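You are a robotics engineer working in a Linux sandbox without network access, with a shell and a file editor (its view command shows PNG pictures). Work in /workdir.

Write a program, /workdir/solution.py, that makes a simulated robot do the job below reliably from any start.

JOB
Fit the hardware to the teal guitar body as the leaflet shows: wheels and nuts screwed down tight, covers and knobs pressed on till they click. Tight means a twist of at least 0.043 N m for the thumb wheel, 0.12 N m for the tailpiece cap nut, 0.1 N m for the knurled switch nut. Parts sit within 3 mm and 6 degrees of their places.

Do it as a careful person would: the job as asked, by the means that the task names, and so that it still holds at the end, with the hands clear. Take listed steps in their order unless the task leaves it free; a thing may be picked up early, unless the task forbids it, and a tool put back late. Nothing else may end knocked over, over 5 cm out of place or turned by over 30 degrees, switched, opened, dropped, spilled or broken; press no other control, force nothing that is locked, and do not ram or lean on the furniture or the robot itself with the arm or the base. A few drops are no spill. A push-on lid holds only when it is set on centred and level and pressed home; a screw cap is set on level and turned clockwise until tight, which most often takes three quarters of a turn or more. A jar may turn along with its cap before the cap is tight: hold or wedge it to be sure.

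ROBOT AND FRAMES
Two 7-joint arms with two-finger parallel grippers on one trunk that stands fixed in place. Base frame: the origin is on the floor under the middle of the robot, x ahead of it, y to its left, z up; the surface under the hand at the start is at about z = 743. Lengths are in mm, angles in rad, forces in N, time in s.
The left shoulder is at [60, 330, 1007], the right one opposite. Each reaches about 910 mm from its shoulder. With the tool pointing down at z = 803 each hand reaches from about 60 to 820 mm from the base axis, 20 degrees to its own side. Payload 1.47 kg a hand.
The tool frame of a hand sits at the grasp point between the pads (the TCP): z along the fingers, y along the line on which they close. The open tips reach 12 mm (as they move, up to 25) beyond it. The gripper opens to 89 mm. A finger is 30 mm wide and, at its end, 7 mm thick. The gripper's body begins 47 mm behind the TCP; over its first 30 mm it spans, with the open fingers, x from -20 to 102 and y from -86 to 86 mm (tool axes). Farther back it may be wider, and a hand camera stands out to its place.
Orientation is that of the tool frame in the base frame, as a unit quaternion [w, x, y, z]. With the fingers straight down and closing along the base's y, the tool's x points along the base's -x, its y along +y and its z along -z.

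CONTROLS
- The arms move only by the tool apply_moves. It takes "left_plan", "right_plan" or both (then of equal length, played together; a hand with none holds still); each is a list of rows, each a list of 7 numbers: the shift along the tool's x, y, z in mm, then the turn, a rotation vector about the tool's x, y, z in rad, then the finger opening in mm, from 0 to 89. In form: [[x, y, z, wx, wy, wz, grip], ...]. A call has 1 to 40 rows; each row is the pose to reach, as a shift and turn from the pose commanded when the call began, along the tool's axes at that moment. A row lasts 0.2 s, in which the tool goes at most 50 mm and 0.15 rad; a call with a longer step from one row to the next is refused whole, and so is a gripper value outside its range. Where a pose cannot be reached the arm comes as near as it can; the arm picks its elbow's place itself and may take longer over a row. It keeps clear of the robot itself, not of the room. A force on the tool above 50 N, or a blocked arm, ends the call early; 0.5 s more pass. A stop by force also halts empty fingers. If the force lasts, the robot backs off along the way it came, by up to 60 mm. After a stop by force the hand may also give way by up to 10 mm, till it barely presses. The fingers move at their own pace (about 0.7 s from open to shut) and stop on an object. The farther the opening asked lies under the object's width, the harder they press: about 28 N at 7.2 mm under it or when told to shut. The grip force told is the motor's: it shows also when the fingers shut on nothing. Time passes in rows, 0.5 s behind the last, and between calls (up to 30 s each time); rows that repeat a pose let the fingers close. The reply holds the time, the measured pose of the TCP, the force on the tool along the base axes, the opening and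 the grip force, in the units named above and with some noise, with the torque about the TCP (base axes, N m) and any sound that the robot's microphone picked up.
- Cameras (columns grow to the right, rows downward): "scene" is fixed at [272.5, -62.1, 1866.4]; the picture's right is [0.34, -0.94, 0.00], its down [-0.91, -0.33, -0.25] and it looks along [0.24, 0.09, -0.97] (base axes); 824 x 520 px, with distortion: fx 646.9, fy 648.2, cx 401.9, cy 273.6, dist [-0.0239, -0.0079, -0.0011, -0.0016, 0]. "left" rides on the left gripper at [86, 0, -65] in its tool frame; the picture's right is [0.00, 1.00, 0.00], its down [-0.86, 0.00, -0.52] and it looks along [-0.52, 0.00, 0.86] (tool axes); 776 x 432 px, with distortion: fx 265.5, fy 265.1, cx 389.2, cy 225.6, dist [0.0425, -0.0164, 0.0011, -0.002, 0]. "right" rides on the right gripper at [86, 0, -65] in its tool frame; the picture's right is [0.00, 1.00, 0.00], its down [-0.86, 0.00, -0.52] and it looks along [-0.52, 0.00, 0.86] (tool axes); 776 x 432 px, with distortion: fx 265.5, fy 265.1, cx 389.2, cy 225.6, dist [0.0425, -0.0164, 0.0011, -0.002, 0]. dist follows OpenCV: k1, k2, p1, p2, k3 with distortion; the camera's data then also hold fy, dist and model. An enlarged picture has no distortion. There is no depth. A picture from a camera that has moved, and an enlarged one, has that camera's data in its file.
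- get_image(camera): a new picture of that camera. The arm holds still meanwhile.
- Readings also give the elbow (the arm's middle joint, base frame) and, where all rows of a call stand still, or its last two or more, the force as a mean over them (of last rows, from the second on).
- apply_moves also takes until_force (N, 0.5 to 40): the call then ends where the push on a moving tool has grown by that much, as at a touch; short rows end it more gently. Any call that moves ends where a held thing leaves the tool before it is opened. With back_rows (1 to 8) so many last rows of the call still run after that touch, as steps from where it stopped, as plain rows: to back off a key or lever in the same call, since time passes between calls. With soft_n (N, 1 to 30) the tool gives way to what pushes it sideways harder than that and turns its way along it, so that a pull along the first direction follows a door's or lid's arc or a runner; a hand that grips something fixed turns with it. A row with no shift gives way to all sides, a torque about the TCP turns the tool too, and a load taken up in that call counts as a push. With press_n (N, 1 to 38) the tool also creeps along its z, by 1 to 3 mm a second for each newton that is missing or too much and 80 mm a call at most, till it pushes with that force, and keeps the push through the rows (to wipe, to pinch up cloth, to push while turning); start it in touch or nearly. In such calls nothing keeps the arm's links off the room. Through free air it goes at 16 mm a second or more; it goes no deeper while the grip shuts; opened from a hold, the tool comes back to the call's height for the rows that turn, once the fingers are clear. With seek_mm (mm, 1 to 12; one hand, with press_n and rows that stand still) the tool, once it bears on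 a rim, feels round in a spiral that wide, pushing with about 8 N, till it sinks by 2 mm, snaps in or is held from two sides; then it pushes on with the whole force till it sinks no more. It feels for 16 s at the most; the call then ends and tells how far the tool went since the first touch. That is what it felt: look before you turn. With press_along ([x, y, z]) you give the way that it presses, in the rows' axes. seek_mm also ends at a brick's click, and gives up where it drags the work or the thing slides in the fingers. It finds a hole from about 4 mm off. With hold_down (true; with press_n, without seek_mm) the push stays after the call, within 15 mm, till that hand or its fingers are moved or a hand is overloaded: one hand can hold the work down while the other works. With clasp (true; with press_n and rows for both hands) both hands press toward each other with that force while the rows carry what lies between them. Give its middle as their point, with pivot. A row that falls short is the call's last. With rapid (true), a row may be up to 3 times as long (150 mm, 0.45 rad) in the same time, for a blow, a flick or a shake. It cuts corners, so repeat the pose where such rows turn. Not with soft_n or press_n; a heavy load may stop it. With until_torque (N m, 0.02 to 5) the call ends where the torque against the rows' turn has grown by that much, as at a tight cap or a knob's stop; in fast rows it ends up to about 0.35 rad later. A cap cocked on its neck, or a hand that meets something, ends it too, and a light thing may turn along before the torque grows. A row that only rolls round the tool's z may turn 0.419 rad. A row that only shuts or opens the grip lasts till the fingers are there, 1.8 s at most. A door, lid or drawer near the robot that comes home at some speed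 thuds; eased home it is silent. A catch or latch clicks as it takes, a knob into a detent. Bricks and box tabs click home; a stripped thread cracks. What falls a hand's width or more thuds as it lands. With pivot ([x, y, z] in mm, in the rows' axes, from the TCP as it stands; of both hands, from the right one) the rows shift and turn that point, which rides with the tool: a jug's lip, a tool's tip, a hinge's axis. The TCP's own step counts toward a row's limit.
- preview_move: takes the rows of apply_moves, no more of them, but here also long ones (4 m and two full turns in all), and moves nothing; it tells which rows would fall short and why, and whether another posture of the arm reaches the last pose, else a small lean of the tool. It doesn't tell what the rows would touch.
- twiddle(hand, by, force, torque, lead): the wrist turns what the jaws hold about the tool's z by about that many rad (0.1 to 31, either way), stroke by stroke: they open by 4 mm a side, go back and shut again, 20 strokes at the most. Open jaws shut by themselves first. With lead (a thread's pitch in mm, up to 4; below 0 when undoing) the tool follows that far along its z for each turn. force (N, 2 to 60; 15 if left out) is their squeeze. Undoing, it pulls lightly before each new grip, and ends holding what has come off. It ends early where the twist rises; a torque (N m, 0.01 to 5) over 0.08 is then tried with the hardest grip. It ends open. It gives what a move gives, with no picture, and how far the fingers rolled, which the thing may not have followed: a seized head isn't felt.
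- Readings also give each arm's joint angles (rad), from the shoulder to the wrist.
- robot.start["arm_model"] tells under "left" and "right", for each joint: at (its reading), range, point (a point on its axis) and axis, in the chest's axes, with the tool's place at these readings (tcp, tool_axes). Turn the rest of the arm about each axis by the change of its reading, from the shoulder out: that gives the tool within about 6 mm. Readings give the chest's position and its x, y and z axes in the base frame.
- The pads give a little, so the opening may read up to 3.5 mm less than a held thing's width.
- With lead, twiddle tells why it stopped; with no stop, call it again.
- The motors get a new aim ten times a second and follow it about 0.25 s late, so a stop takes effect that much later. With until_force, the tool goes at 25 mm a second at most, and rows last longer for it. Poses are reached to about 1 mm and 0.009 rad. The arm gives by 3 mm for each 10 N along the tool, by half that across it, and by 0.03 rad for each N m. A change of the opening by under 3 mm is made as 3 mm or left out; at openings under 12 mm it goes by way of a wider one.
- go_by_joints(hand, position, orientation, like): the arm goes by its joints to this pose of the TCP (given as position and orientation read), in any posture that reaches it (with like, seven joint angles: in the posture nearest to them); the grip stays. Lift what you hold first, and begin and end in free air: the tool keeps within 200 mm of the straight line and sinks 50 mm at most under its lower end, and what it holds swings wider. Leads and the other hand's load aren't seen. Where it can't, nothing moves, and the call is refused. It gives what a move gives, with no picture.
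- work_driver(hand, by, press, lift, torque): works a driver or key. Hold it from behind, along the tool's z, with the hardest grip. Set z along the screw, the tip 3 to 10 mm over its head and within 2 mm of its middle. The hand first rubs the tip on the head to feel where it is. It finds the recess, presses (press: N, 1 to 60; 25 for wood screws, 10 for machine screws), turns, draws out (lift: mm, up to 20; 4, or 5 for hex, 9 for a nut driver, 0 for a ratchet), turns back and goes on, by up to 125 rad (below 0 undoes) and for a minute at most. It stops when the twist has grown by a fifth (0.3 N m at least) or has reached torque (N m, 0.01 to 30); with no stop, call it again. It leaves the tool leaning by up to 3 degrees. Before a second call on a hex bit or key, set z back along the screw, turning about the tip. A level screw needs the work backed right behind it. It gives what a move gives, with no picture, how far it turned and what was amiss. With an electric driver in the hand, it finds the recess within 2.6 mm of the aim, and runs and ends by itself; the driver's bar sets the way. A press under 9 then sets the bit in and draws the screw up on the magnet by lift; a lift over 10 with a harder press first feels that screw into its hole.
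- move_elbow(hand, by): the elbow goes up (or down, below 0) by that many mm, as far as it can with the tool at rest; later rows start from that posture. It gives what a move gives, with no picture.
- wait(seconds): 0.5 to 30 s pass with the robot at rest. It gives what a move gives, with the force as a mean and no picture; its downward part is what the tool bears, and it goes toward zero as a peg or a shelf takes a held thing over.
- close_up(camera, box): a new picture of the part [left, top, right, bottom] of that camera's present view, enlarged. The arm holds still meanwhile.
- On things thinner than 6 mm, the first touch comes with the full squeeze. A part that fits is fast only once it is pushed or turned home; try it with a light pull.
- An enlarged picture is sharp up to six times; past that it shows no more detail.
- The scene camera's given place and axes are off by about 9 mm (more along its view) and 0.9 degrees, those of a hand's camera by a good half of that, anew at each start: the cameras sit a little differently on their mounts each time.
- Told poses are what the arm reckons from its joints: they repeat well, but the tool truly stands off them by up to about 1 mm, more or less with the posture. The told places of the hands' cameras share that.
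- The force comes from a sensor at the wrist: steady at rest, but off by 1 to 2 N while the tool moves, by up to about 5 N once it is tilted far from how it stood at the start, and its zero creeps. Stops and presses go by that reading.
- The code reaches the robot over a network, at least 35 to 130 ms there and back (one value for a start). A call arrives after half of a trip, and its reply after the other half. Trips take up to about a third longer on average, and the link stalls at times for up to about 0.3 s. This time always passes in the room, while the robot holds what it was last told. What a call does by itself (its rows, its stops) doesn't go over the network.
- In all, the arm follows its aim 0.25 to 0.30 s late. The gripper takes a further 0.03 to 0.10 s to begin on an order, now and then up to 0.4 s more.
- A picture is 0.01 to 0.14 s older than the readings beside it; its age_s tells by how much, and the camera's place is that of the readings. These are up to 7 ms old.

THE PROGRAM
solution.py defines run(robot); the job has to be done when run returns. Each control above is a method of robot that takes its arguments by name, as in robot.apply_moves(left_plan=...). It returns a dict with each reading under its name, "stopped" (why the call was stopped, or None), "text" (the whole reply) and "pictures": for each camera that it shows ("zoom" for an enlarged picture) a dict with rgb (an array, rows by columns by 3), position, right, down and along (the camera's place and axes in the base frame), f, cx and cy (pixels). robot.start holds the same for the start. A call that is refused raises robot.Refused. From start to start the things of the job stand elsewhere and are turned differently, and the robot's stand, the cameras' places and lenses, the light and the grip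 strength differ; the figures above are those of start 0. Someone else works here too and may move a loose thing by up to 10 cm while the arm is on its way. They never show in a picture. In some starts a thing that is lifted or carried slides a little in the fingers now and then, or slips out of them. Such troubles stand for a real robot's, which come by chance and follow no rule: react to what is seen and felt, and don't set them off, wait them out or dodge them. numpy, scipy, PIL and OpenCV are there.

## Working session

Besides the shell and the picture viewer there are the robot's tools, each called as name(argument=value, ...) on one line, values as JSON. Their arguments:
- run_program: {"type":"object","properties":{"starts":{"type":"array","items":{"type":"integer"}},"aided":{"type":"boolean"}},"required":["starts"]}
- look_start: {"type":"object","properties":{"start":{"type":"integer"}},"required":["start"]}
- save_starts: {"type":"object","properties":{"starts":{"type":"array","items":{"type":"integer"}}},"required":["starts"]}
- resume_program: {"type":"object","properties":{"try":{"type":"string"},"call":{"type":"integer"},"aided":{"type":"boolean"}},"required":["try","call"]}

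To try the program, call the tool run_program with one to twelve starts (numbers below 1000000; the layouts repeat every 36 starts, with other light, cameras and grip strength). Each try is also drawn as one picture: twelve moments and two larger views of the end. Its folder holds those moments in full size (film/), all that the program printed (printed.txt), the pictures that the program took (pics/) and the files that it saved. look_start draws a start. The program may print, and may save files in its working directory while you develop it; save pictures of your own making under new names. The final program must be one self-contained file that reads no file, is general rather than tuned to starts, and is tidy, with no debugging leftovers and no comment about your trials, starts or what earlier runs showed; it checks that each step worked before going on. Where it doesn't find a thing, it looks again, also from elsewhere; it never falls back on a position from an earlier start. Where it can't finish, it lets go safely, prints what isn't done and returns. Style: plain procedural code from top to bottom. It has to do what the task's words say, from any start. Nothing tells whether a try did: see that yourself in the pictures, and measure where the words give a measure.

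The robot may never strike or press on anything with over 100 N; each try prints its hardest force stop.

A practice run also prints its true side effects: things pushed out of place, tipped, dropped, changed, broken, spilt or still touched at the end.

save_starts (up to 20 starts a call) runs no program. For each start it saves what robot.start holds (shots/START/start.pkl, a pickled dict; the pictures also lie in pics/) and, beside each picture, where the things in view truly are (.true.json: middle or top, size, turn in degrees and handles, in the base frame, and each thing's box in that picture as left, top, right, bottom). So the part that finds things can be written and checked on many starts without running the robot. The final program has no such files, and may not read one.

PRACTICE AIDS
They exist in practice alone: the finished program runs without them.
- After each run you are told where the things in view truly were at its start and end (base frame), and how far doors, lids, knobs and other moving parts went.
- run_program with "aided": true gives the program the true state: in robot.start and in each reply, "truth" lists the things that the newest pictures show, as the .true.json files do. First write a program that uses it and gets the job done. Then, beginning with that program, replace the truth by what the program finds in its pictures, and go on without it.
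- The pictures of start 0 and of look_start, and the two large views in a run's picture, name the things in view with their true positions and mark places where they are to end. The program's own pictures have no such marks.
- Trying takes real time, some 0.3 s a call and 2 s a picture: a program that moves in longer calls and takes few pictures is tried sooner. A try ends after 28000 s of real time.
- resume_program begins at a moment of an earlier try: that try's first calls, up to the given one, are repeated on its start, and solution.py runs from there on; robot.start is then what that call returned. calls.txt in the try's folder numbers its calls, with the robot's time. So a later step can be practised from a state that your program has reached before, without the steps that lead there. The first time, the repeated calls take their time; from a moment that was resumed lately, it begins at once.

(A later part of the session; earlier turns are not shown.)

```bash
cd /workdir && cat p1.py p2.py
```

```text
"""Fit the hardware to the teal guitar body, in the leaflet's order.

Every thing is a small edge model. The hand cameras find it by matching that model, first in a
picture flattened onto the table, then in close-ups. Poses are 4 x 4 matrices; mm, rad, N.
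"""
from types import SimpleNamespace as Bag

import cv2
import numpy as np
from numpy.linalg import inv, norm, pinv
from scipy import fft
from scipy.optimize import least_squares
from scipy.spatial.transform import Rotation

UP = np.array([0.0, 0.0, 1.0])


# ---------------------------------------------------------------- geometry

def unit(v):
    return v / np.maximum(norm(v, axis=-1, keepdims=True), 1e-12)


def wrap(angle):
    return (angle + np.pi) % (2 * np.pi) - np.pi


def frame(place=(0, 0, 0), turn=(0, 0, 0)):
    T = np.eye(4)
    T[:3, :3] = cv2.Rodrigues(np.array(turn, float))[0]
    T[:3, 3] = place
    return T


def level(place, yaw=0.0):
    return frame(place, (0, 0, yaw))


def shifted(T, by):
    return frame(by) @ T


def apply(T, points):
    return np.asarray(points, float) @ T[:3, :3].T + T[:3, 3]


def turn_of(R):
    return Rotation.from_matrix(R[:3, :3]).as_rotvec()


def yaw_of(T):
    return np.arctan2(-T[0, 1], T[1, 1])


def tilt_of(T):
    return np.arccos(min(1.0, abs(T[2, 2])))


def apart(A, B):
    """Distance between two poses, seen from above."""
    return norm(A[:2, 3] - B[:2, 3])


def circle(radius=1.0, corners=32):
    a = np.arange(corners) * 2 * np.pi / corners
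    return radius * np.c_[np.cos(a), np.sin(a)]


def oblong(length, width, corner=0.0):
    out = []
    for k, (sx, sy) in enumerate([(1, 1), (-1, 1), (-1, -1), (1, -1)]):
        for a in (k + np.linspace(0, 1, 5 if corner else 1)) * np.pi / 2:
            out.append([sx * (length / 2 - corner) + corner * np.cos(a),
                        sy * (width / 2 - corner) + corner * np.sin(a)])
    return np.array(out)


# ---------------------------------------------------------------- edge models
# A shape has edge samples (point, direction, the normals of the two faces that meet there, and
# whether the edge is a crease or shows only as a silhouette) and convex solids that hide things.

def samples(a, b, face1, face2, crease, spacing):
    n = max(1, round(norm(b - a) / spacing))
    return [[*(a + (b - a) * (i + 0.5) / n), *unit(b - a), *face1, *face2, crease] for i in range(n)]


def loft(outline, levels, at=(0, 0), rims=None, spacing=2.0):
    """An outline swept upward through (scale, z) levels; rims lists the levels with a clear edge."""
    rings = [np.c_[outline * scale + at, np.full(len(outline), z)] for scale, z in levels]
    n = len(outline)
    edges, solids, faces = [], [], [np.tile(-UP, (n, 1))]
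    for low, high in zip(rings, rings[1:]):
        side = unit(np.cross(np.roll(low, -1, 0) - low, high - low))
        faces.append(side)
        solids.append(np.r_[np.c_[side, (side * low).sum(1)], [[0, 0, 1, high[0, 2]], [0, 0, -1, -low[0, 2]]]])
        for i in range(n):
            edges += samples(low[i], high[i], side[i - 1], side[i], False, spacing)
    faces.append(np.tile(UP, (n, 1)))
    for k in range(len(rings)) if rims is None else rims:
        for i in range(n):
            edges += samples(rings[k][i], rings[k][(i + 1) % n], faces[k][i], faces[k + 1][i], True, spacing)
    return Bag(edges=np.array(edges), solids=solids)


def turned(levels, at=(0, 0), rims=None):
    return loft(circle(corners=32 if levels[0][0] > 5 else 16), levels, at, rims)


def block(length, width, bottom, top, at=(0, 0), corner=0.0, rims=None, spacing=2.0):
    return loft(oblong(length, width, corner), [(1, bottom), (1, top)], at, rims, spacing)


def mark(outline, z, at=(0, 0), spacing=2.0):
    """A line drawn on a level face, or the mouth of a hole in it."""
    ring = np.c_[outline + at, np.full(len(outline), z)]
    edges = [e for a, b in zip(ring, np.roll(ring, -1, 0)) for e in samples(a, b, UP, UP, True, spacing)]
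    return Bag(edges=np.array(edges), solids=[])


def hole(radius, z, at=(0, 0)):
    return mark(circle(radius, 32 if radius > 5 else 16), z, at)


def joined(*shapes):
    return Bag(edges=np.concatenate([s.edges for s in shapes]), solids=[p for s in shapes for p in s.solids])


def carried(shape, T):
    edges = shape.edges.copy()
    edges[:, :12] = (edges[:, :12].reshape(-1, 4, 3) @ T[:3, :3].T).reshape(-1, 12)
    edges[:, :3] += T[:3, 3]
    normals = [s[:, :3] @ T[:3, :3].T for s in shape.solids]
    return Bag(edges=edges, solids=[np.c_[n, s[:, 3] + n @ T[:3, 3]] for n, s in zip(normals, shape.solids)])


# ---------------------------------------------------------------- the things of the job
# A part's origin is the middle of its underside, with x along its length.

STRINGS = np.arange(6) - 2.5
KNOB = joined(turned([(12.5, 0), (12.45, 12.4), (10.2, 14.1)], rims=(0, 1)), hole(7.05, 14.1))
PARTS = {
    "thumb wheel": Bag(
        length=19, width=19, height=7, face=7,
        shape=joined(turned([(9.3, 3), (9.3, 7)]), hole(2.2, 7))),
    "saddle bridge": Bag(
        length=88, width=13, height=11.5, face=9.5,
        shape=joined(block(87.6, 12.8, 0, 8.8), hole(2.57, 8.8, (-37, 0)), hole(2.57, 8.8, (37, 0)),
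                     *[block(9.3, 4.4, 8.8, 11.1, (10.25 * k, 0), rims=(1,)) for k in STRINGS])),
    "tailpiece": Bag(
        length=102, width=18, height=12, face=4.8,
        shape=joined(block(101.9, 17.9, 0, 4.8), hole(4.65, 4.8, (-41, 0)), hole(4.65, 4.8, (41, 0)),
                     Bag(edges=np.zeros((0, 13)), solids=block(61, 12, 4.8, 10.5).solids))),
    "cap nut": Bag(
        length=17, width=17, height=15, face=13,
        shape=turned([(8.4, 0), (8.5, 13)])),
    "switch ring": Bag(
        length=33, width=33, height=1.7, face=1.7,
        shape=joined(turned([(16.55, 0), (16.55, 1.7)], rims=(1,)), hole(6.38, 1.7))),
    "switch nut": Bag(
        length=19.5, width=19.5, height=6.1, face=6.1,
        shape=joined(turned([(9.55, 0), (9.55, 6.1)], rims=(1,)), hole(6.3, 6.1))),
    "pickup": Bag(
        length=85, width=35, height=23, face=21.5,
        shape=joined(Bag(edges=np.zeros((0, 13)), solids=block(84, 34, 0, 8).solids),
                     block(80.1, 29, 19.7, 20.7, rims=(1,)), *[hole(2.35, 23, (10 * k, 0)) for k in STRINGS])),
    "cover": Bag(
        length=86, width=35.2, height=14, face=14,
        shape=joined(block(86, 35.2, 0, 14, corner=5), *[hole(2.44, 14, (10 * k, 0)) for k in STRINGS])),
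    "gold knob": Bag(length=25, width=25, height=14.1, face=13.3, shape=KNOB),
    "black knob": Bag(length=25, width=25, height=14.1, face=13.3, shape=KNOB),
}

# The body's origin is the middle of the bridge cavity's mouth, with y toward the tail.
BODY_HEIGHT = 45.4
OUTLINE = np.array([
    (0, 231), (-45, 229), (-89, 220), (-120, 201), (-140, 178), (-153, 150), (-160, 112), (-157, 80),
    (-145, 52), (-127, 25), (-108, -3), (-100, -30), (-104, -58), (-118, -92), (-126, -125), (-120, -148),
    (-104, -161), (-88, -158), (-75, -139), (-60, -129), (-45, -133), (-39, -150), (-37, -172), (-28, -185),
    (0, -188), (28, -185), (37, -172), (41, -153), (52, -147), (68, -152), (77, -172), (84, -193),
    (98, -197), (115, -191), (126, -170), (130, -143), (125, -112), (106, -63), (103, -40), (115, -7),
    (130, 15), (146, 42), (156, 68), (160, 100), (158, 126), (150, 158), (131, 188), (100, 208), (67, 222)], float)
POSTS = [(-37, 53), (37, 53)]
STUDS = [(-41, 105), (41, 105)]
POTS = [(-72, 186), (-107, 148), (-118, 99), (-105, 50)]
CAVITIES = [(0, 0), (0, -90)]
SWITCH = (82, -94)
FITTINGS = {
    **{at: turned([(2, 0), (2, 6.7), (1.7, 6.9), (1.7, 17.8), (0.7, 19)], at, (0, 2, 3, 4)) for at in POSTS},
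    **{at: joined(turned([(7.2, 0), (7.2, 1.6), (6.4, 2.3)], at, (1,)),
                  turned([(4, 2.3), (4, 13.2), (3, 16)], at, (2,))) for at in STUDS},
    **{at: joined(loft(circle(corners=6), [(6.8, 0), (6.8, 1.25), (6.13, 2.3)], at, (1,)),
                  turned([(3, 2.3), (3, 10.3), (1.87, 11.6)], at, (1,))) for at in POTS},
    **{at: mark(oblong(85.9, 35.6), 0, at) for at in CAVITIES},
    SWITCH: joined(turned([(6, 0), (6, 6.8), (4.5, 8.5)], SWITCH, (1, 2)),
                   turned([(2, 8.5), (2, 14), (3.5, 24), (3.5, 28.4), (1.5, 30)], SWITCH, (3,))),
}
NECK_POCKET = mark(oblong(54, 45), 0, (0, -153.5))

# Grips: the width between the pads, and how low and how high above the underside the finger tips may be.
GRIPS = {
    "thumb wheel": Bag(width=18.6, low=1.2, high=4.4),
    "saddle bridge": Bag(width=12.8, low=1.5, high=5),
    "tailpiece": Bag(width=17.9, low=1, high=2.8),
    "cap nut": Bag(width=16.9, low=4, high=8.5),
    "switch ring": Bag(width=33.1, low=-2.2, high=0.8),
    "switch nut": Bag(width=19.1, low=0.8, high=3.4),
    "pickup": Bag(width=29, low=14, high=16.5),
    "cover": Bag(width=35.2, low=4.5, high=9.5),
    "gold knob": Bag(width=25, low=4, high=8.5),
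    "black knob": Bag(width=25, low=4, high=8.5),
}


def steps(kind, places, entry, taken, home, thread=None, clicks=False):
    """Heights of the part's underside: where it meets its seat, under which the seat has taken it, and at home."""
    return [Bag(kind=kind, at=at, entry=entry, taken=taken, home=home, thread=thread, clicks=clicks) for at in places]


STEPS = [
    *steps("thumb wheel", POSTS, 19, 8, 0, thread=Bag(lead=0.7, torque=0.11, tips=1.6)),
    *steps("saddle bridge", [(0, 53)], 19, 8.5, 7),
    *steps("tailpiece", [(0, 105)], 16, 4, 2.3),
    *steps("cap nut", STUDS, 16, 14.5, 7.1, thread=Bag(lead=1.25, torque=0.18, tips=8.5)),
    *steps("switch ring", [SWITCH], 30, 6.8, 0),
    *steps("switch nut", [SWITCH], 30, 7.8, 1.7, thread=Bag(lead=1, torque=0.16, tips=1.5)),
    *steps("pickup", CAVITIES, 0, -8, -10),
    *steps("cover", CAVITIES, 13, 7, 0, clicks=True),
    *[step for kind, at in zip(("black knob", "gold knob") * 2, POTS) for step in steps(kind, [at], 11.6, 10, 3, clicks=True)],
]

MAT = Bag(length=343, width=469, height=3, shape=mark(oblong(343, 469), 3, spacing=8))
BOARD = Bag(length=118, width=98, height=8, shape=mark(oblong(118, 98), 8, spacing=3))
PEGS = [(x, y) for x in (-42, -4.3, 4.3, 42) for y in (-26.3, 26.3)]
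LEAFLET = Bag(width=423, height=301, lean=0.51)


# ---------------------------------------------------------------- the gripper

def tip_reach(opening):
    """How far the finger tips reach beyond the TCP; they swing on 55 mm links."""
    return np.sqrt(55 ** 2 - (opening / 2 - 8.935) ** 2) - 30.04


def gripper_boxes(opening):
    """Boxes (x0, x1, y0, y1, z0, z1) in the tool frame: both fingers first, then hand, camera and wrist."""
    y, tip = opening / 2, tip_reach(opening)
    finger = [(-12.5, 12.5, y, y + 7, tip - 43, tip), (-16, 16, y, y + 7, tip - 43, tip - 2.5),
              (-8, 8, y, y + 13, tip - 43, tip - 9), (-10, 10, y, y + 24, tip - 58, tip - 40),
              (-12, 12, y, y + 42, tip - 100, tip - 56)]
    mirrored = [(x0, x1, -y1, -y0, z0, z1) for x0, x1, y0, y1, z0, z1 in finger]
    return finger + mirrored + [(-26, 26, -48, 48, -120, -47), (-52, -26, -20, 20, -120, -63),
                                (26, 106, -18, 18, -100, -47), (-55, 55, -55, 55, -270, -120)]


def finger_solids(tool, opening):
    """The fingers, a little fat, as they hide things from their hand's camera."""
    boxes = [block(x1 - x0 + 1, y1 - y0 + 0.6, z0, z1 + 0.5, ((x0 + x1) / 2, (y0 + y1) / 2), spacing=99)
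             for x0, x1, y0, y1, z0, z1 in gripper_boxes(opening)[:10]]
    return carried(joined(*boxes), tool).solids


# ---------------------------------------------------------------- pictures

def view_of(picture, mount=np.eye(4)):
    """A picture made ready for matching. mount corrects the camera's told pose."""
    rgb, f = picture["rgb"], picture["f"]
    if "dist" in picture:
        K = np.array([[f, 0, picture["cx"]], [0, picture["fy"], picture["cy"]], [0, 0, 1]])
        square = K.copy()
        square[1, 1] = f
        rgb = cv2.undistort(rgb, K, np.array(picture["dist"]), None, square)
    told = frame(picture["position"], turn_of(np.c_[picture["right"], picture["down"], picture["along"]]))
    tones = cv2.GaussianBlur(np.sqrt(rgb.astype(np.float32) + 8), (0, 0), 1.0 if f > 400 else 0.7)
    return Bag(rgb=rgb, tones=tones, told=told, camera=told @ mount, f=f, blockers=[],
               centre=np.array([picture["cx"], picture["cy"]]), size=np.array(rgb.shape[1::-1]))


def project(view, points):
    q = apply(inv(view.camera), points)
    return q[..., :2] / np.maximum(q[..., 2:], 1.0) * view.f + view.centre


def in_picture(view, pixels, border=5):
    return ((pixels > border) & (pixels < view.size - border)).all(-1)


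def sample(image, pixels):
    pixels = np.clip(pixels, -9999, 9999).astype(np.float32)
    return cv2.remap(image, pixels[..., 0], pixels[..., 1], cv2.INTER_LINEAR, borderMode=cv2.BORDER_REPLICATE)


def hidden(points, eye, solids):
    out = np.zeros(len(points), bool)
    for planes in solids:
        gap = planes[:, 3] - 0.05 - points @ planes[:, :3].T
        rate = (eye - points) @ planes[:, :3].T
        t = gap / np.where(abs(rate) < 1e-9, 1e-9, rate)
        out |= np.where(rate < 0, t, 0).max(1) < np.where(rate >= 0, t, 1).min(1).clip(max=1)
    return out


def unblocked(view):
    """Which pixels the fingers leave free."""
    u, v = np.meshgrid(*(np.arange(2, n, 4) for n in view.size))
    rays = np.stack([u - view.centre[0], v - view.centre[1], np.full(u.shape, view.f)], -1) * 200 / view.f
    blocked = hidden(apply(view.camera, rays.reshape(-1, 3)), view.camera[:3, 3], view.blockers).reshape(u.shape)
    return cv2.resize(cv2.dilate(blocked.astype(np.uint8), np.ones((5, 5))), tuple(view.size)) == 0


def seen_edges(view, shape, T):
    """The edge samples of a shape at T that show in the view, in the shape's own frame."""
    edges, eye = shape.edges, apply(inv(T), view.camera[:3, 3])
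    ray = eye - edges[:, :3]
    front1, front2 = (ray * edges[:, 6:9]).sum(1) > 0, (ray * edges[:, 9:12]).sum(1) > 0
    edges = edges[np.where(edges[:, 12] > 0, front1 | front2, front1 ^ front2)]
    edges = edges[in_picture(view, project(view, apply(T, edges[:, :3])))]
    edges = edges[~hidden(edges[:, :3], eye, shape.solids)]
    return edges[~hidden(apply(T, edges[:, :3]), view.camera[:3, 3], view.blockers)]


def upper(edges):
    """Which samples border a face that looks upward. Those show best, also on bright metal."""
    return np.maximum(edges[:, 8], edges[:, 11]) > 0.4


def outline_in(view, edges, T):
    """Pixels and picture normals of edge samples."""
    pixels = project(view, apply(T, edges[:, :3]))
    along = unit(project(view, apply(T, edges[:, :3] + 0.1 * edges[:, 3:6])) - pixels)
    return pixels, along[:, ::-1] * [1, -1]


def nearest_edges(view, pixels, normals, reach):
    """For each pixel: how far along its normal the likeliest picture edge lies, and a weight for it."""
    steps = np.arange(-reach - 1, reach + 1.01, 0.5)
    line = pixels[:, None] + steps[None, :, None] * normals[:, None]
    sideways = normals[:, None, ::-1] * [1, -1]
    profile = sum(sample(view.tones, line + k * sideways) for k in (-1.5, 0, 1.5)) / 3
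    slope, steps = norm(profile[:, 2:] - profile[:, :-2], axis=2), steps[1:-1]
    middle = slope[:, 1:-1]
    peak = (middle >= slope[:, :-2]) & (middle > slope[:, 2:])
    k = np.argmax(peak * np.sqrt(middle) * np.exp(-0.7 * (steps[1:-1] / reach) ** 2), 1) + 1
    i = np.arange(len(pixels))
    a, b, c = slope[i, k - 1], slope[i, k], slope[i, k + 1]
    offset = steps[k] + np.clip(0.25 * (a - c) / np.minimum(a - 2 * b + c, -1e-6), -0.5, 0.5)
    return offset, np.clip((b * peak[i, k - 1] - 0.1) / 0.25, 0, 1)


def edge_field(tones, blur):
    """Edge direction as a doubled angle (so dark-to-light equals light-to-dark), of length 1 where clear."""
    gx, gy = cv2.Scharr(tones, -1, 1, 0, scale=1 / 32), cv2.Scharr(tones, -1, 0, 1, scale=1 / 32)
    xx, yy, xy = (cv2.GaussianBlur((a * b).sum(2), (0, 0), blur) for a, b in ((gx, gx), (gy, gy), (gx, gy)))
    return ((xx - yy + 2j * xy) / (xx + yy + 0.05 / blur)).astype(np.complex64)


# ---------------------------------------------------------------- matching

def flattened(view, z, box, cell):
    """The picture laid onto the plane at z (rows along x, columns along y), and where it is valid."""
    x, y = np.meshgrid(np.arange(box[0], box[1], cell), np.arange(box[2], box[3], cell), indexing="ij")
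    points = np.stack([x, y, np.full(x.shape, z)], -1)
    pixels = project(view, points)
    coarse = points[::4, ::4]
    blocked = hidden(coarse.reshape(-1, 3), view.camera[:3, 3], view.blockers).reshape(coarse.shape[:2])
    blocked = cv2.resize(cv2.dilate(blocked.astype(np.uint8), np.ones((3, 3))), x.shape[::-1])
    return Bag(view=view, z=z, origin=points[0, 0, :2], cell=cell, pixels=pixels,
               valid=in_picture(view, pixels, 3) & (blocked == 0))


def spectrum_of(flat):
    if not hasattr(flat, "spectrum"):
        field = edge_field(sample(flat.view.tones, flat.pixels), 0.8) * flat.valid
        flat.spectrum = fft.fft2(field, [fft.next_fast_len(n + 40) for n in field.shape])
    return flat.spectrum


def candidates(flat, shape, face, yaws, count, least):
    """Poses at which the shape's upper edges, lying face above the plane, match best."""
    spectrum, eye = spectrum_of(flat), flat.view.camera[:3, 3]
    grow = (eye[2] - flat.z) / (eye[2] - flat.z - face)
    edges = shape.edges[upper(shape.edges) & (shape.edges[:, 12] > 0) & (abs(shape.edges[:, 2] - face) < 2)]
    rows, columns = flat.valid.shape
    best, best_yaw = np.zeros((rows, columns), np.float32), np.zeros((rows, columns))
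    for yaw in yaws:
        spin = np.exp(1j * yaw)
        at = (edges[:, 0] + 1j * edges[:, 1]) * spin * grow / flat.cell
        kernel = np.zeros(spectrum.shape, np.complex64)
        np.add.at(kernel, (np.rint(at.real).astype(int) % kernel.shape[0], np.rint(at.imag).astype(int) % kernel.shape[1]),
                  np.conj((edges[:, 3] + 1j * edges[:, 4]) * spin) ** 2 / len(edges))
        score = fft.ifft2(spectrum * np.conj(fft.fft2(kernel))).real[:rows, :columns]
        best_yaw[score > best] = yaw
        best = np.maximum(best, score)
    window = 2 * round(6 / flat.cell) + 1
    peaks = np.argwhere((best > least) & (best == cv2.dilate(best, np.ones((window, window)))))
    found = []
    for i, j in sorted(peaks, key=lambda p: -best[p[0], p[1]])[:count]:
        place = eye[:2] + (flat.origin + flat.cell * np.array([i, j]) - eye[:2]) / grow
        found.append((float(best[i, j]), level((*place, flat.z), best_yaw[i, j])))
    return found


def best_of(view, shape, poses, blur):
    """The pose, of many alike, at which the shape's upper edges match the picture best."""
    middle = poses[len(poses) // 2]
    edges = seen_edges(view, shape, middle)
    edges = edges[upper(edges)]
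    if len(edges) < 8:
        return middle
    edges = edges[::1 + len(edges) // 150]
    normals = outline_in(view, edges, middle)[1]
    field = edge_field(view.tones, blur)
    pixels = project(view, edges[:, :3] @ poses[:, :3, :3].transpose(0, 2, 1) + poses[:, None, :3, 3])
    inside = in_picture(view, pixels)
    pixels = np.where(inside[..., None], pixels, 0).round().astype(int)
    match = (field[pixels[..., 1], pixels[..., 0]] * (normals[:, 0] - 1j * normals[:, 1]) ** 2).real
    return poses[np.argmax((match * inside).sum(1))]


def equations(view, edges, T, reach):
    """Picture misfit of the edges, its weights, and its derivatives by T's and the camera's own small motions."""
    pixels, normals = outline_in(view, edges, T)
    offset, weight = nearest_edges(view, pixels, normals, reach)
    to_camera = inv(view.camera) @ T
    q = apply(to_camera, edges[:, :3])
    by_point = np.c_[normals, -(normals * q[:, :2]).sum(1) / q[:, 2]] * view.f / q[:, 2:]
    by_shift = by_point @ to_camera[:3, :3]
    return offset, weight, np.c_[by_shift, np.cross(edges[:, :3], by_shift), -by_point, -np.cross(q, by_point)]


def fit(views, shape, T, slack, reaches, expected=None, mount_slack=None):
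    """Settle T on the edges of the views, searching them within each of reaches (mm) in turn.

    slack (mm and rad, in the shape's axes) tells how far T may well lie from expected. With mount_slack the
    camera's mount is settled too, and the views' cameras are corrected.
    """
    expected = T if expected is None else expected
    stiffness = 1 / np.r_[slack, [1e-6] * 6 if mount_slack is None else mount_slack] ** 2
    for k, reach in enumerate(reaches):
        if k % 3 == 0:
            shown = [seen_edges(view, shape, T) for view in views]
        rows, spreads = [], []
        for view, edges in zip(views, shown):
            if len(edges):
                pixels = max(2.5, reach * view.f / np.median(apply(inv(view.camera) @ T, edges[:, :3])[:, 2]))
                rows.append(equations(view, edges, T, pixels))
                spreads.append(np.full(len(edges), max(0.7, pixels / 5)))
        if not rows:
            break
        offset, weight, slopes = (np.concatenate(column) for column in zip(*rows))
        spread = np.concatenate(spreads)
        strays = [inv(expected) @ T, inv(views[0].told) @ views[0].camera]
        stray = np.concatenate([np.r_[S[:3, 3], turn_of(S)] for S in strays])
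        if mount_slack is None:
            stray[6:] = 0
        step = np.zeros(12)
        for width in (4, 3, 2, 1.5, 1, 1, 1):
            w = weight / (1 + ((offset - slopes @ step) / (spread * width)) ** 2) / 2.5 ** 2
            step = np.linalg.solve(slopes.T @ (slopes * w[:, None]) + np.diag(stiffness),
                                   slopes.T @ (w * offset) - stiffness * stray)
        T = T @ frame(step[:3], step[3:6])
        if mount_slack is not None:
            for view in views:
                view.camera = view.camera @ frame(step[6:9], step[9:])
    return T


def agreement(view, shape, T):
    """The share of the shape's upper edges in view that lie on picture edges, and how many are in view.

    Edges that run lengthwise and crosswise count alike, so that a mere line does not pass for a bar.
    """
    edges = seen_edges(view, shape, T)
    edges = edges[upper(edges)]
    if len(edges) < 8:
        return 0.0, 0
    pixels, normals = outline_in(view, edges, T)
    tolerance = max(1.0, 0.25 * view.f / norm(view.camera[:3, 3] - T[:3, 3]))
    offset, weight = nearest_edges(view, pixels, normals, 1.5 * tolerance + 1)
    met, lengthwise = weight * (abs(offset) < tolerance), abs(edges[:, 3]) > abs(edges[:, 4])
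    shares = [(met[group].sum() + 3 * met.mean()) / (group.sum() + 3) for group in (lengthwise, ~lengthwise)]
    return float(np.sqrt(shares[0] * shares[1])), len(edges)


def colour_at(view, T, points):
    pixels = project(view, apply(T, points))
    return np.median(sample(view.rgb, pixels[None])[0], axis=0).astype(float)
```

```bash
cd /workdir && cat p3.py p4.py
```

```text
# ---------------------------------------------------------------- the robot

S = Bag()  # all that is known so far; run() fills it
HANDS = ("left", "right")
SHOULDER = {"left": np.array([60.0, 330, 1007]), "right": np.array([60.0, -330, 1007])}
JOINT_SIGNS = {"left": np.array([-1, 1, -1, 1, -1, 1, -1]), "right": np.ones(7)}
FINGERS_DOWN = frame(turn=(0, np.pi, 0))
MOUNT_SLACK = np.array([5, 5, 5, 0.01, 0.01, 0.01])


class Setback(Exception):
    """A step did not work; its text says why."""


class NoWay(Setback):
    """The hand cannot get there; nothing has moved."""


def call(control, **arguments):
    reply = getattr(S.robot, control)(**arguments)
    if "left_position" in reply:
        S.readings = reply
        S.tool = {hand: tool_in(reply, hand) for hand in HANDS}
    return reply


def tool_in(reply, hand):
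    w, x, y, z = reply[hand + "_orientation"]
    return frame(reply[hand + "_position"], Rotation.from_quat([x, y, z, w]).as_rotvec())


def width(hand):
    return S.readings[hand + "_grip_width"]


def joint_angles(hand):
    return np.array(S.readings[hand + "_joint angles"])


def pointing_down(place, heading, pitch=0.0, roll=0.0):
    """A tool pose. The camera looks along heading; a positive pitch swings the fingers toward the camera's side."""
    return level(place, heading) @ FINGERS_DOWN @ frame(turn=(0, pitch, 0)) @ frame(turn=(roll, 0, 0))


def bearing(hand, T):
    return np.arctan2(*(T[:2, 3] - SHOULDER[hand][:2])[::-1])


def wrist_angle(hand, T):
    """The last joint's angle at T with the elbow up. It cannot pass half a turn."""
    return wrap(bearing(hand, T) - yaw_of(T) - np.pi)


def within_reach(hand, T, spare=15):
    to_wrist = T[:3, 3] - 247 * T[:3, 2] - SHOULDER[hand]
    axial = to_wrist @ T[:3, 2]
    return 100 < np.hypot(axial, norm(to_wrist - axial * T[:3, 2]) - 76) < 649 - spare


def between(A, B, step, spin=None):
    """Poses from A to B in rows of at most step mm, turning about the vertical by spin."""
    spin = wrap(yaw_of(B) - yaw_of(A)) if spin is None else spin
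    rest = turn_of(inv(A) @ frame(turn=-spin * UP) @ B)
    n = int(max(1, np.ceil(norm(B[:3, 3] - A[:3, 3]) / step), np.ceil((abs(spin) + norm(rest)) / 0.135)))
    poses = []
    for share in np.arange(1, n + 1) / n:
        poses.append(frame(turn=share * spin * UP) @ A @ frame(turn=share * rest))
        poses[-1][:3, 3] = A[:3, 3] + share * (B[:3, 3] - A[:3, 3])
    return poses


def play(hand, poses, **options):
    """Take the tool through the poses. Returns the last reply; it ends at the first stop."""
    for first in range(0, len(poses), 20):
        steps = [inv(S.tool[hand]) @ T for T in poses[first:first + 20]]
        rows = [[*map(float, T[:3, 3]), *map(float, turn_of(T)), float(S.opening[hand])] for T in steps]
        reply = call("apply_moves", **{hand + "_plan": rows}, **options)
        if reply["stopped"]:
            break
    return reply


def move(hand, goal, step=40, rest=0, **options):
    return play(hand, between(S.tool[hand], goal, step) + [goal] * rest, **options)


def settle_on(hand, goal, within=0.6, tries=3):
    """Bring the tool to rest at the goal, a short way off."""
    for _ in range(tries):
        move(hand, goal, step=12, rest=2)
        miss = inv(goal) @ S.tool[hand]
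        if norm(miss[:3, 3]) < within and norm(turn_of(miss)) < 0.012:
            return
    if norm(miss[:3, 3]) > 3 or norm(turn_of(miss)) > 0.04:
        raise Setback(f"the {hand} hand does not get where it should")


def set_opening(hand, opening):
    if opening != S.opening[hand]:
        S.opening[hand] = opening
        play(hand, [S.tool[hand]])


def lower(hand, goal, force=3.0, step=4):
    """Go straight to the goal, but stop at a touch. Tells whether there was one."""
    return move(hand, goal, step=step, until_force=force)["stopped"] is not None


def look(hand, points=None):
    """A picture from the hand's camera: all of its view, or a close-up that holds the points."""
    if points is None:
        picture = call("get_image", camera=hand)["pictures"][hand]
    else:
        lens = S.lens[hand]
        lens.camera = S.tool[hand] @ S.told_mount[hand] @ S.mount[hand]
        pixels = project(lens, points)
        low, high = pixels.min(0).clip(0, lens.size), pixels.max(0).clip(0, lens.size)
        half = lens.size / 2 * np.clip(((high - low + 6) / lens.size).max(), 1 / 6, 1)
        middle = np.clip((low + high) / 2, half, lens.size - half)
        picture = call("close_up", camera=hand, box=[int(k) for k in (*(middle - half), *(middle + half))])["pictures"]["zoom"]
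    view = view_of(picture, S.mount[hand])
    view.tool = S.tool[hand] = view.told @ inv(S.told_mount[hand])
    view.blockers = finger_solids(view.tool, width(hand))
    return view


def corners_of(kind, T, margin):
    """Points that a close-up of the part should hold."""
    part = PARTS[kind]
    outline = footprint(kind, margin)
    return apply(T, np.concatenate([np.c_[outline, np.full(len(outline), z)] for z in (0, part.height)]))


def is_round(kind):
    return PARTS[kind].length == PARTS[kind].width


def footprint(kind, margin=0.0):
    part = PARTS[kind]
    if is_round(kind):
        return circle(part.width / 2 + margin, 16)
    return oblong(part.length + 2 * margin, part.width + 2 * margin)


# ---------------------------------------------------------------- what stands in the way

MAP_ORIGIN, MAP_SIZE = np.array([100, -650]), np.array([1000, 1450])  # one cell per mm


def table_z():
    return S.body[2, 3] - BODY_HEIGHT


def cells(points):
    return np.clip(np.rint(points[..., :2] - MAP_ORIGIN), 0, MAP_SIZE - 1).astype(np.int32)


def raise_map(heights, T, outline, top):
    ring = cells(apply(T, np.c_[outline, np.zeros(len(outline))]))
    low, high = ring.min(0), ring.max(0) + 1
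    patch = heights[low[0]:high[0], low[1]:high[1]]
    inside = cv2.fillPoly(np.zeros(patch.shape, np.uint8), [np.ascontiguousarray((ring - low)[:, ::-1])], 1)
    patch[inside > 0] = np.maximum(patch[inside > 0], top)


def ground_map():
    """Heights of what a part can lie on: table, mat, peg board and body."""
    heights = np.full(MAP_SIZE, table_z(), np.float32)
    for T, thing in ((S.mat, MAT), (S.board, BOARD)):
        if T is not None:
            raise_map(heights, T, oblong(thing.length, thing.width), table_z() + thing.height)
    raise_map(heights, S.body, OUTLINE, S.body[2, 3])
    return heights


def obstacle_map(without=None):
    """Heights of everything that is known, but for one part."""
    if S.body is None:
        return np.full(MAP_SIZE, 850, np.float32)
    heights = ground_map()
    for at, fitting in FITTINGS.items():
        if fitting.solids:
            raise_map(heights, S.body, circle(7.2) + at, S.body[2, 3] + fitting.edges[:, 2].max() + 1)
    for at in PEGS if S.board is not None else []:
        raise_map(heights, S.board, circle(3) + at, table_z() + BOARD.height + 5)
    for part in S.loose + S.fitted:
        if part is not without:
            T = pose_of(part)
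            raise_map(heights, T, footprint(part.kind), corners_of(part.kind, T, 0)[:, 2].max())
    if S.leaflet is not None:
        depth = LEAFLET.height * np.sin(LEAFLET.lean)
        for x in np.arange(0, depth, 5):
            strip = oblong(depth + 60 - x, LEAFLET.width + 16) + ((depth + 60 + x) / 2 - 8, 0)
            raise_map(heights, S.leaflet, strip, table_z() + (x + 5) / np.tan(LEAFLET.lean))
    heights[:, cells(np.array([0, S.wall - 8]))[1]:] = 2000
    return heights


def pose_of(part):
    return part.pose if part.on_body is None else S.body @ part.on_body


def widened(heights, margin):
    return cv2.dilate(heights, cv2.getStructuringElement(cv2.MORPH_ELLIPSE, (2 * margin + 1,) * 2))


def gripper_points(opening):
    """Points spread over the undersides of the gripper's boxes, and up the wrist."""
    points = []
    for x0, x1, y0, y1, z0, z1 in gripper_boxes(opening):
        step = 3.5 if z1 > 0 else 9
        xs, ys = (np.linspace(a, b, 2 + int((b - a) / step)) for a, b in ((x0, x1), (y0, y1)))
        points += [(x, y, z1) for x in xs for y in ys] + [(x, y, z0) for x in (x0, x1) for y in (y0, y1)]
    return np.array(points)


def headroom(heights, T, points):
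    """How far the points, carried by T, could sink before they meet something."""
    points = apply(T, points)
    at = cells(points)
    return float((points[:, 2] - heights[at[:, 0], at[:, 1]]).min())


def carried_points(hand, opening):
    """Points over the gripper and what it holds."""
    points = [gripper_points(width(hand))]
    if S.held[hand] is None:
        return np.concatenate(points + [gripper_points(opening)])
    outline = footprint(S.held[hand].kind)
    rim = [a + (b - a) * share for a, b in zip(outline, np.roll(outline, 1, 0)) for share in np.arange(8) / 8]
    return np.concatenate(points + [apply(S.in_hand[hand], np.c_[rim, np.zeros(len(rim))])])


# ---------------------------------------------------------------- ways for the arm

def arm_at(hand, angles):
    """The joints' places and axes, and the tool's pose, at these joint angles."""
    model, T = S.arm_model[hand], S.chest
    places, axes = [], []
    for point, axis, angle in zip(np.array(model["point"]), np.array(model["axis"]), angles - model["at"]):
        places.append(apply(T, point))
        axes.append(T[:3, :3] @ axis)
        T = T @ frame(point, axis * angle) @ frame(-point)
    return np.array(places), np.array(axes), T @ frame(model["tcp"], turn_of(np.transpose(model["tool_axes"])))


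def wall_gap(places, axes):
    """How far the housings of elbow and wrist stand off the wall."""
    return S.wall - max(places[3, 1] + 75 * abs(axes[3, 1]) + 55, places[5, 1] + 60 * abs(axes[5, 1]) + 45)


def rehearse(hand, poses):
    """The least gap to the wall as the arm follows the poses, and its last joint angles; None if it cannot."""
    angles = joint_angles(hand)
    low, high = np.transpose(S.arm_model[hand]["range"])
    low, high = np.minimum(low + 0.15, angles - 0.03), np.maximum(high - 0.15, angles + 0.03)
    gaps = []
    for goal in poses:
        if not within_reach(hand, goal, spare=4):
            return None
        for _ in range(2):
            places, axes, T = arm_at(hand, angles)
            miss = np.r_[goal[:3, 3] - T[:3, 3], turn_of(goal @ inv(T))]
            angles = angles + pinv(np.c_[np.cross(axes, T[:3, 3] - places), axes].T) @ miss
        if (angles < low).any() or (angles > high).any():
            return None
        gaps.append(wall_gap(places, axes))
    return min(gaps), angles


# Each schedule lists stops: the place (start, halfway, goal) and the share of the hand's turn made by then.
SCHEDULES = ([(1, 0.5)], [(0, 1), (1, 1)], [(1, 0), (1, 1)], [(1, 0), (2, 0)])


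def way_to(hand, goal, heights, points):
    """Poses that rise clear of everything, cross to above the goal and come down on it; or None."""
    start = S.tool[hand]
    wrist = joint_angles(hand)[6] * JOINT_SIGNS[hand][6]
    spin = wrist + wrap(wrist_angle(hand, start) - wrist) - wrist_angle(hand, goal)
    spin += wrap(bearing(hand, goal) - bearing(hand, start))
    rest = turn_of(inv(start) @ frame(turn=-spin * UP) @ goal)
    middle = (start[:3, 3] + goal[:3, 3]) / 2
    least_gap = min(15, wall_gap(*arm_at(hand, joint_angles(hand))[:2]) - 3)
    ways = []
    for detour in (0, 70, 140):
        places = [start[:3, 3], middle + detour * unit(np.r_[500, SHOULDER[hand][1] / 2, middle[2]] - middle), goal[:3, 3]]
        for schedule in SCHEDULES:
            stops = [(0, 0), *schedule, (2, 1)]
            poses = [frame(turn=share * spin * UP) @ start @ frame(turn=share * rest) for _, share in stops]
            poses = [shifted(T, places[k] - T[:3, 3]) for T, (k, _) in zip(poses, stops)]
            legs = list(zip(poses, poses[1:], np.diff([share for _, share in stops]) * spin))
            z = max(T[2, 3] + 10 - headroom(heights, T, points) for A, B, turn in legs for T in [A] + between(A, B, 12, turn))
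            path = [start] + [T for A, B, turn in legs for T in between(A, B, 45, turn)]
            path = [shifted(T, max(0, z - T[2, 3]) * UP) for T in path]
            rise = between(start, path[0], 25) if z > start[2, 3] + 1 else []
            descent = between(path[-1], goal, 20) if z > goal[2, 3] + 1 else []
            outcome = rehearse(hand, rise + path[1:] + descent) if z < 1300 else None
            if outcome is not None and outcome[0] > least_gap:
                cost = max(z, min(start[2, 3], goal[2, 3]) + 40) + 2 * len(path) + 3 * max(0, 35 - outcome[0])
                ways.append((cost + 60 * abs(outcome[1][2]), rise, path[1:] + descent))
        if ways and min(len(rise) for _, rise, _ in ways) < 6:
            break
    return min(ways, key=lambda way: way[0])[1:] if ways else None


def travel(hand, goals, opening=None):
    """Go to the first of the goals to which there is a way, and tell which that is."""
    opening = S.opening[hand] if opening is None else opening
    heights, points = widened(obstacle_map(), 10), carried_points(hand, opening)
    for k, goal in enumerate(goals):
        way = way_to(hand, goal, heights, points)
        if way is not None:
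            break
    else:
        raise NoWay(f"the {hand} hand has no free way")
    rise, onward = way
    if opening != S.opening[hand] and rise:
        play(hand, rise)
        rise = []
    S.opening[hand] = opening
    reply = play(hand, rise + onward + [goal])
    if reply["stopped"]:
        raise Setback(f"the {hand} hand was stopped on its way: {reply['stopped']}")
    if norm(S.tool[hand][:3, 3] - goal[:3, 3]) > 6 or norm(turn_of(inv(goal) @ S.tool[hand])) > 0.06:
        raise Setback(f"the {hand} hand does not get where it should")
    return k


def any_heading(hand, place, pitch=0.0):
    """Tool poses at a place, the one with the wrist in the middle of its range first."""
    ahead = bearing(hand, frame(place)) + np.pi
    return [pointing_down(place, ahead + turn, pitch) for turn in (0, 0.8, 1.6, -0.8)]


def square_elbow(hand):
    """The elbow drifts round as the hand turns here and there. Bring it back over the shoulder."""
    travel(hand, any_heading(hand, (490, SHOULDER[hand][1] / 2, 1020)))
    T, like = S.tool[hand], joint_angles(hand)
    like[[0, 2, 4]] = like[0] + like[2], 0, 0
    x, y, z, w = Rotation.from_matrix(T[:3, :3]).as_quat()
    call("go_by_joints", hand=hand, position=T[:3, 3].tolist(), orientation=[w, x, y, z], like=like.tolist())


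def park(hand):
    """Put the hand out of the other's way, high above its own side of the table."""
    place = np.array([430, SHOULDER[hand][1], 1270])
    if norm(S.tool[hand][:3, 3] - place) > 20:
        travel(hand, any_heading(hand, place))


def use(hand):
    park("left" if hand == "right" else "right")
    if abs(joint_angles(hand)[2]) > 0.6 and S.held[hand] is None:
        square_elbow(hand)


# ---------------------------------------------------------------- finding the body and the surroundings

BODY_PLAN = joined(*[FITTINGS[at] for at in CAVITIES], NECK_POCKET, mark(OUTLINE, 0, spacing=8))
TABLE_BOX = (150, 900, -520, 620)


def body_shape():
    """The body with all that is fitted to it so far."""
    return joined(NECK_POCKET, *FITTINGS.values(), *[carried(PARTS[p.kind].shape, p.on_body) for p in S.fitted])


def body_in(view):
    """The body's pose in a wide picture, or None."""
    z = 786 if S.body is None else S.body[2, 3]
    shape = body_shape()
    for _, T in candidates(flattened(view, z, TABLE_BOX, 2.5), BODY_PLAN, 0, np.arange(-np.pi, np.pi, 0.03), 2, 0.3):
        T = fit([view], shape, T, (10, 10, 10, 0.01, 0.01, 0.05), (6, 5, 4, 3, 2, 1.5))
        share, count = agreement(view, shape, T)
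        if share > 0.55 and count > 150:
            return T
    return None


def find_body(hand):
    """Look for the body from above the table, from one place after another."""
    for x, y in ((560, -60), (520, 120), (560, -220), (650, 0), (430, 0)):
        travel(hand, any_heading(hand, (x, y, 1030)), opening=89)
        T = body_in(look(hand))
        if T is not None:
            return T
    raise Setback("the guitar body is not to be seen")


def body_near(view, shape):
    """The body's pose in a picture from a camera whose mount is not yet known, or None."""
    found = []
    for z in (0, -7, 7, -14, 14):
        nearby = np.array([shifted(S.body, (x, y, z)) for x in np.arange(-24, 25, 1.5) for y in np.arange(-24, 25, 1.5)])
        T = fit([view], shape, best_of(view, shape, nearby, 4), (10, 10, 10, 0.02, 0.02, 0.03), (4, 4, 3, 3, 2, 1.5, 1))
        found.append((agreement(view, shape, T)[0], T))
        if found[-1][0] > 0.78:
            break
    share, T = max(found, key=lambda one: one[0])
    return T if share > 0.6 else None


def calibrate(hand):
    """Find how the camera truly sits on the hand: turn the wrist above the body, then touch its top once."""
    use(hand)
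    spot = apply(S.body, (0, 70, 115))
    shape, views = body_shape(), []
    ahead = bearing(hand, frame(spot)) - np.pi
    for place, turn in ((apply(S.body, (0, -40, 115)), 0), (spot, 0), (spot, -2.1), (spot, 2.1)):
        travel(hand, [pointing_down(place, ahead + turn * share) for share in (1, 0.8, 0.6)], opening=89)
        play(hand, [S.tool[hand]] * 2)
        view = look(hand, apply(S.tool[hand], [(30, -165, 115), (30, 165, 115)]))
        T = body_near(view, shape)
        if T is None:
            raise Setback("the body's edges are not where they were")
        view.from_body = inv(T) @ view.camera
        views.append(view)

    def misfit(x):
        body, mount = S.body @ frame(x[:3], x[3:6]), frame(x[6:9], x[9:])
        gaps = [inv(body @ view.from_body) @ view.told @ mount for view in views]
        return np.concatenate([np.r_[G[:3, 3], 150 * turn_of(G)] for G in gaps] + [x[6:] / MOUNT_SLACK * 0.1])

    x = least_squares(misfit, np.zeros(12), x_scale=[1, 1, 1, 0.01, 0.01, 0.01] * 2).x
    for view in views:
        view.camera = view.told @ frame(x[6:9], x[9:])
    body = fit(views, shape, S.body @ frame(x[:3], x[3:6]), (10, 10, 10, 0.02, 0.02, 0.03), (1.5, 1, 0.8),
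               mount_slack=MOUNT_SLACK)
    if min(agreement(view, shape, body)[0] for view in views) < 0.6:
        raise Setback("the pictures of the body do not agree")
    above = pointing_down(apply(body, (0, 70, 25 + 22)), ahead)
    S.opening[hand] = 19
    play(hand, between(S.tool[hand], pointing_down(spot, ahead), 20) + between(pointing_down(spot, ahead), above, 20) + [above])
    if not lower(hand, shifted(above, -44 * UP), force=2, step=1):
        raise Setback("the fingers did not feel the body's top")
    play(hand, [S.tool[hand]] * 2)
    touch = apply(S.tool[hand], (0, 0, tip_reach(width(hand))))
    move(hand, above, step=10)
    rise = apply(inv(body), touch)[2]
    S.mount[hand] = inv(views[0].told) @ shifted(views[0].camera, rise * UP)
    S.body = shifted(body, rise * UP)


def find_leaflet(view):
    """The white leaflet leans back behind the body. Tells how clearly its foot and sides show, and its pose."""
    up, half = np.array([np.sin(LEAFLET.lean), 0, np.cos(LEAFLET.lean)]), LEAFLET.width / 2
    foot = [((0, y, 0) + 4 * up, (-7, y, 0)) for y in np.linspace(8 - half, half - 8, 24)]
    sides = [((0, side * (half - 5), 0) + h * up, (0, side * (half + 5), 0) + h * up)
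             for side in (-1, 1) for h in np.linspace(8, 200, 12)]
    pairs = np.array(foot + sides)
    red = np.where(unblocked(view), np.log(cv2.blur(view.rgb[..., 0], (2, 2)) + np.float32(30)), np.nan)
    places = np.array([(S.body[0, 3] + x, S.body[1, 3] + y, table_z())
                       for x in np.arange(150, 391, 4) for y in np.arange(-150, 151, 5)])
    found = []
    for yaw in np.arange(-0.3, 0.31, 0.02):
        pixels = project(view, places[:, None, None] + apply(level((0, 0, 0), yaw), pairs))
        inside, outside = (np.where(in_picture(view, pixels[:, :, k]), sample(red, pixels[:, :, k]), np.nan) for k in (0, 1))
        paper = inside > np.nanpercentile(red, 85)
        score = np.nansum(np.where(paper, np.minimum(inside - outside, 0.3), 0 * inside - 0.15), axis=1) / 0.3 / len(pairs)
        found.append((score.max(), level(places[score.argmax()], yaw)))
    return max(found, key=lambda one: one[0])


def find_wall(view):
    """The wall stands along the table's left edge. Tells its y, or None."""
    x, y = S.body[:2, 3]
    flat = flattened(view, table_z(), (x, x + 350, y + 400, y + 850), 3)
    rgb = sample(view.rgb, flat.pixels) + 10.0
    blueness = np.ma.median(np.ma.array(np.log(rgb[..., 2] / rgb[..., 0]), mask=~flat.valid), axis=0)
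    drop = (blueness[:-6] - blueness[6:]).filled(0)
    if drop.max() < 0.15:
        return None
    return flat.origin[1] + flat.cell * (np.median(np.flatnonzero(drop > 0.6 * drop.max())) + 3)


def find_mat(view):
    T = level(apply(S.body, (0, 20, -BODY_HEIGHT)), yaw_of(S.body))
    nearby = np.array([shifted(T, (x, y, 0)) for x in np.arange(-110, 111, 4) for y in np.arange(-110, 111, 4)])
    T = fit([view], MAT.shape, best_of(view, MAT.shape, nearby, 2), (10, 10, 0.3, 0.001, 0.001, 0.1), (6, 4, 3, 2))
    return T if agreement(view, MAT.shape, T)[0] > 0.45 else None


def find_board(view):
    flat = flattened(view, table_z(), TABLE_BOX, 2)
    for _, T in candidates(flat, BOARD.shape, BOARD.height, np.arange(0, np.pi, 0.04), 1, 0.55):
        return fit([view], BOARD.shape, T, (5, 5, 0.3, 0.001, 0.001, 0.05), (3, 2, 1.5))
    return None
```

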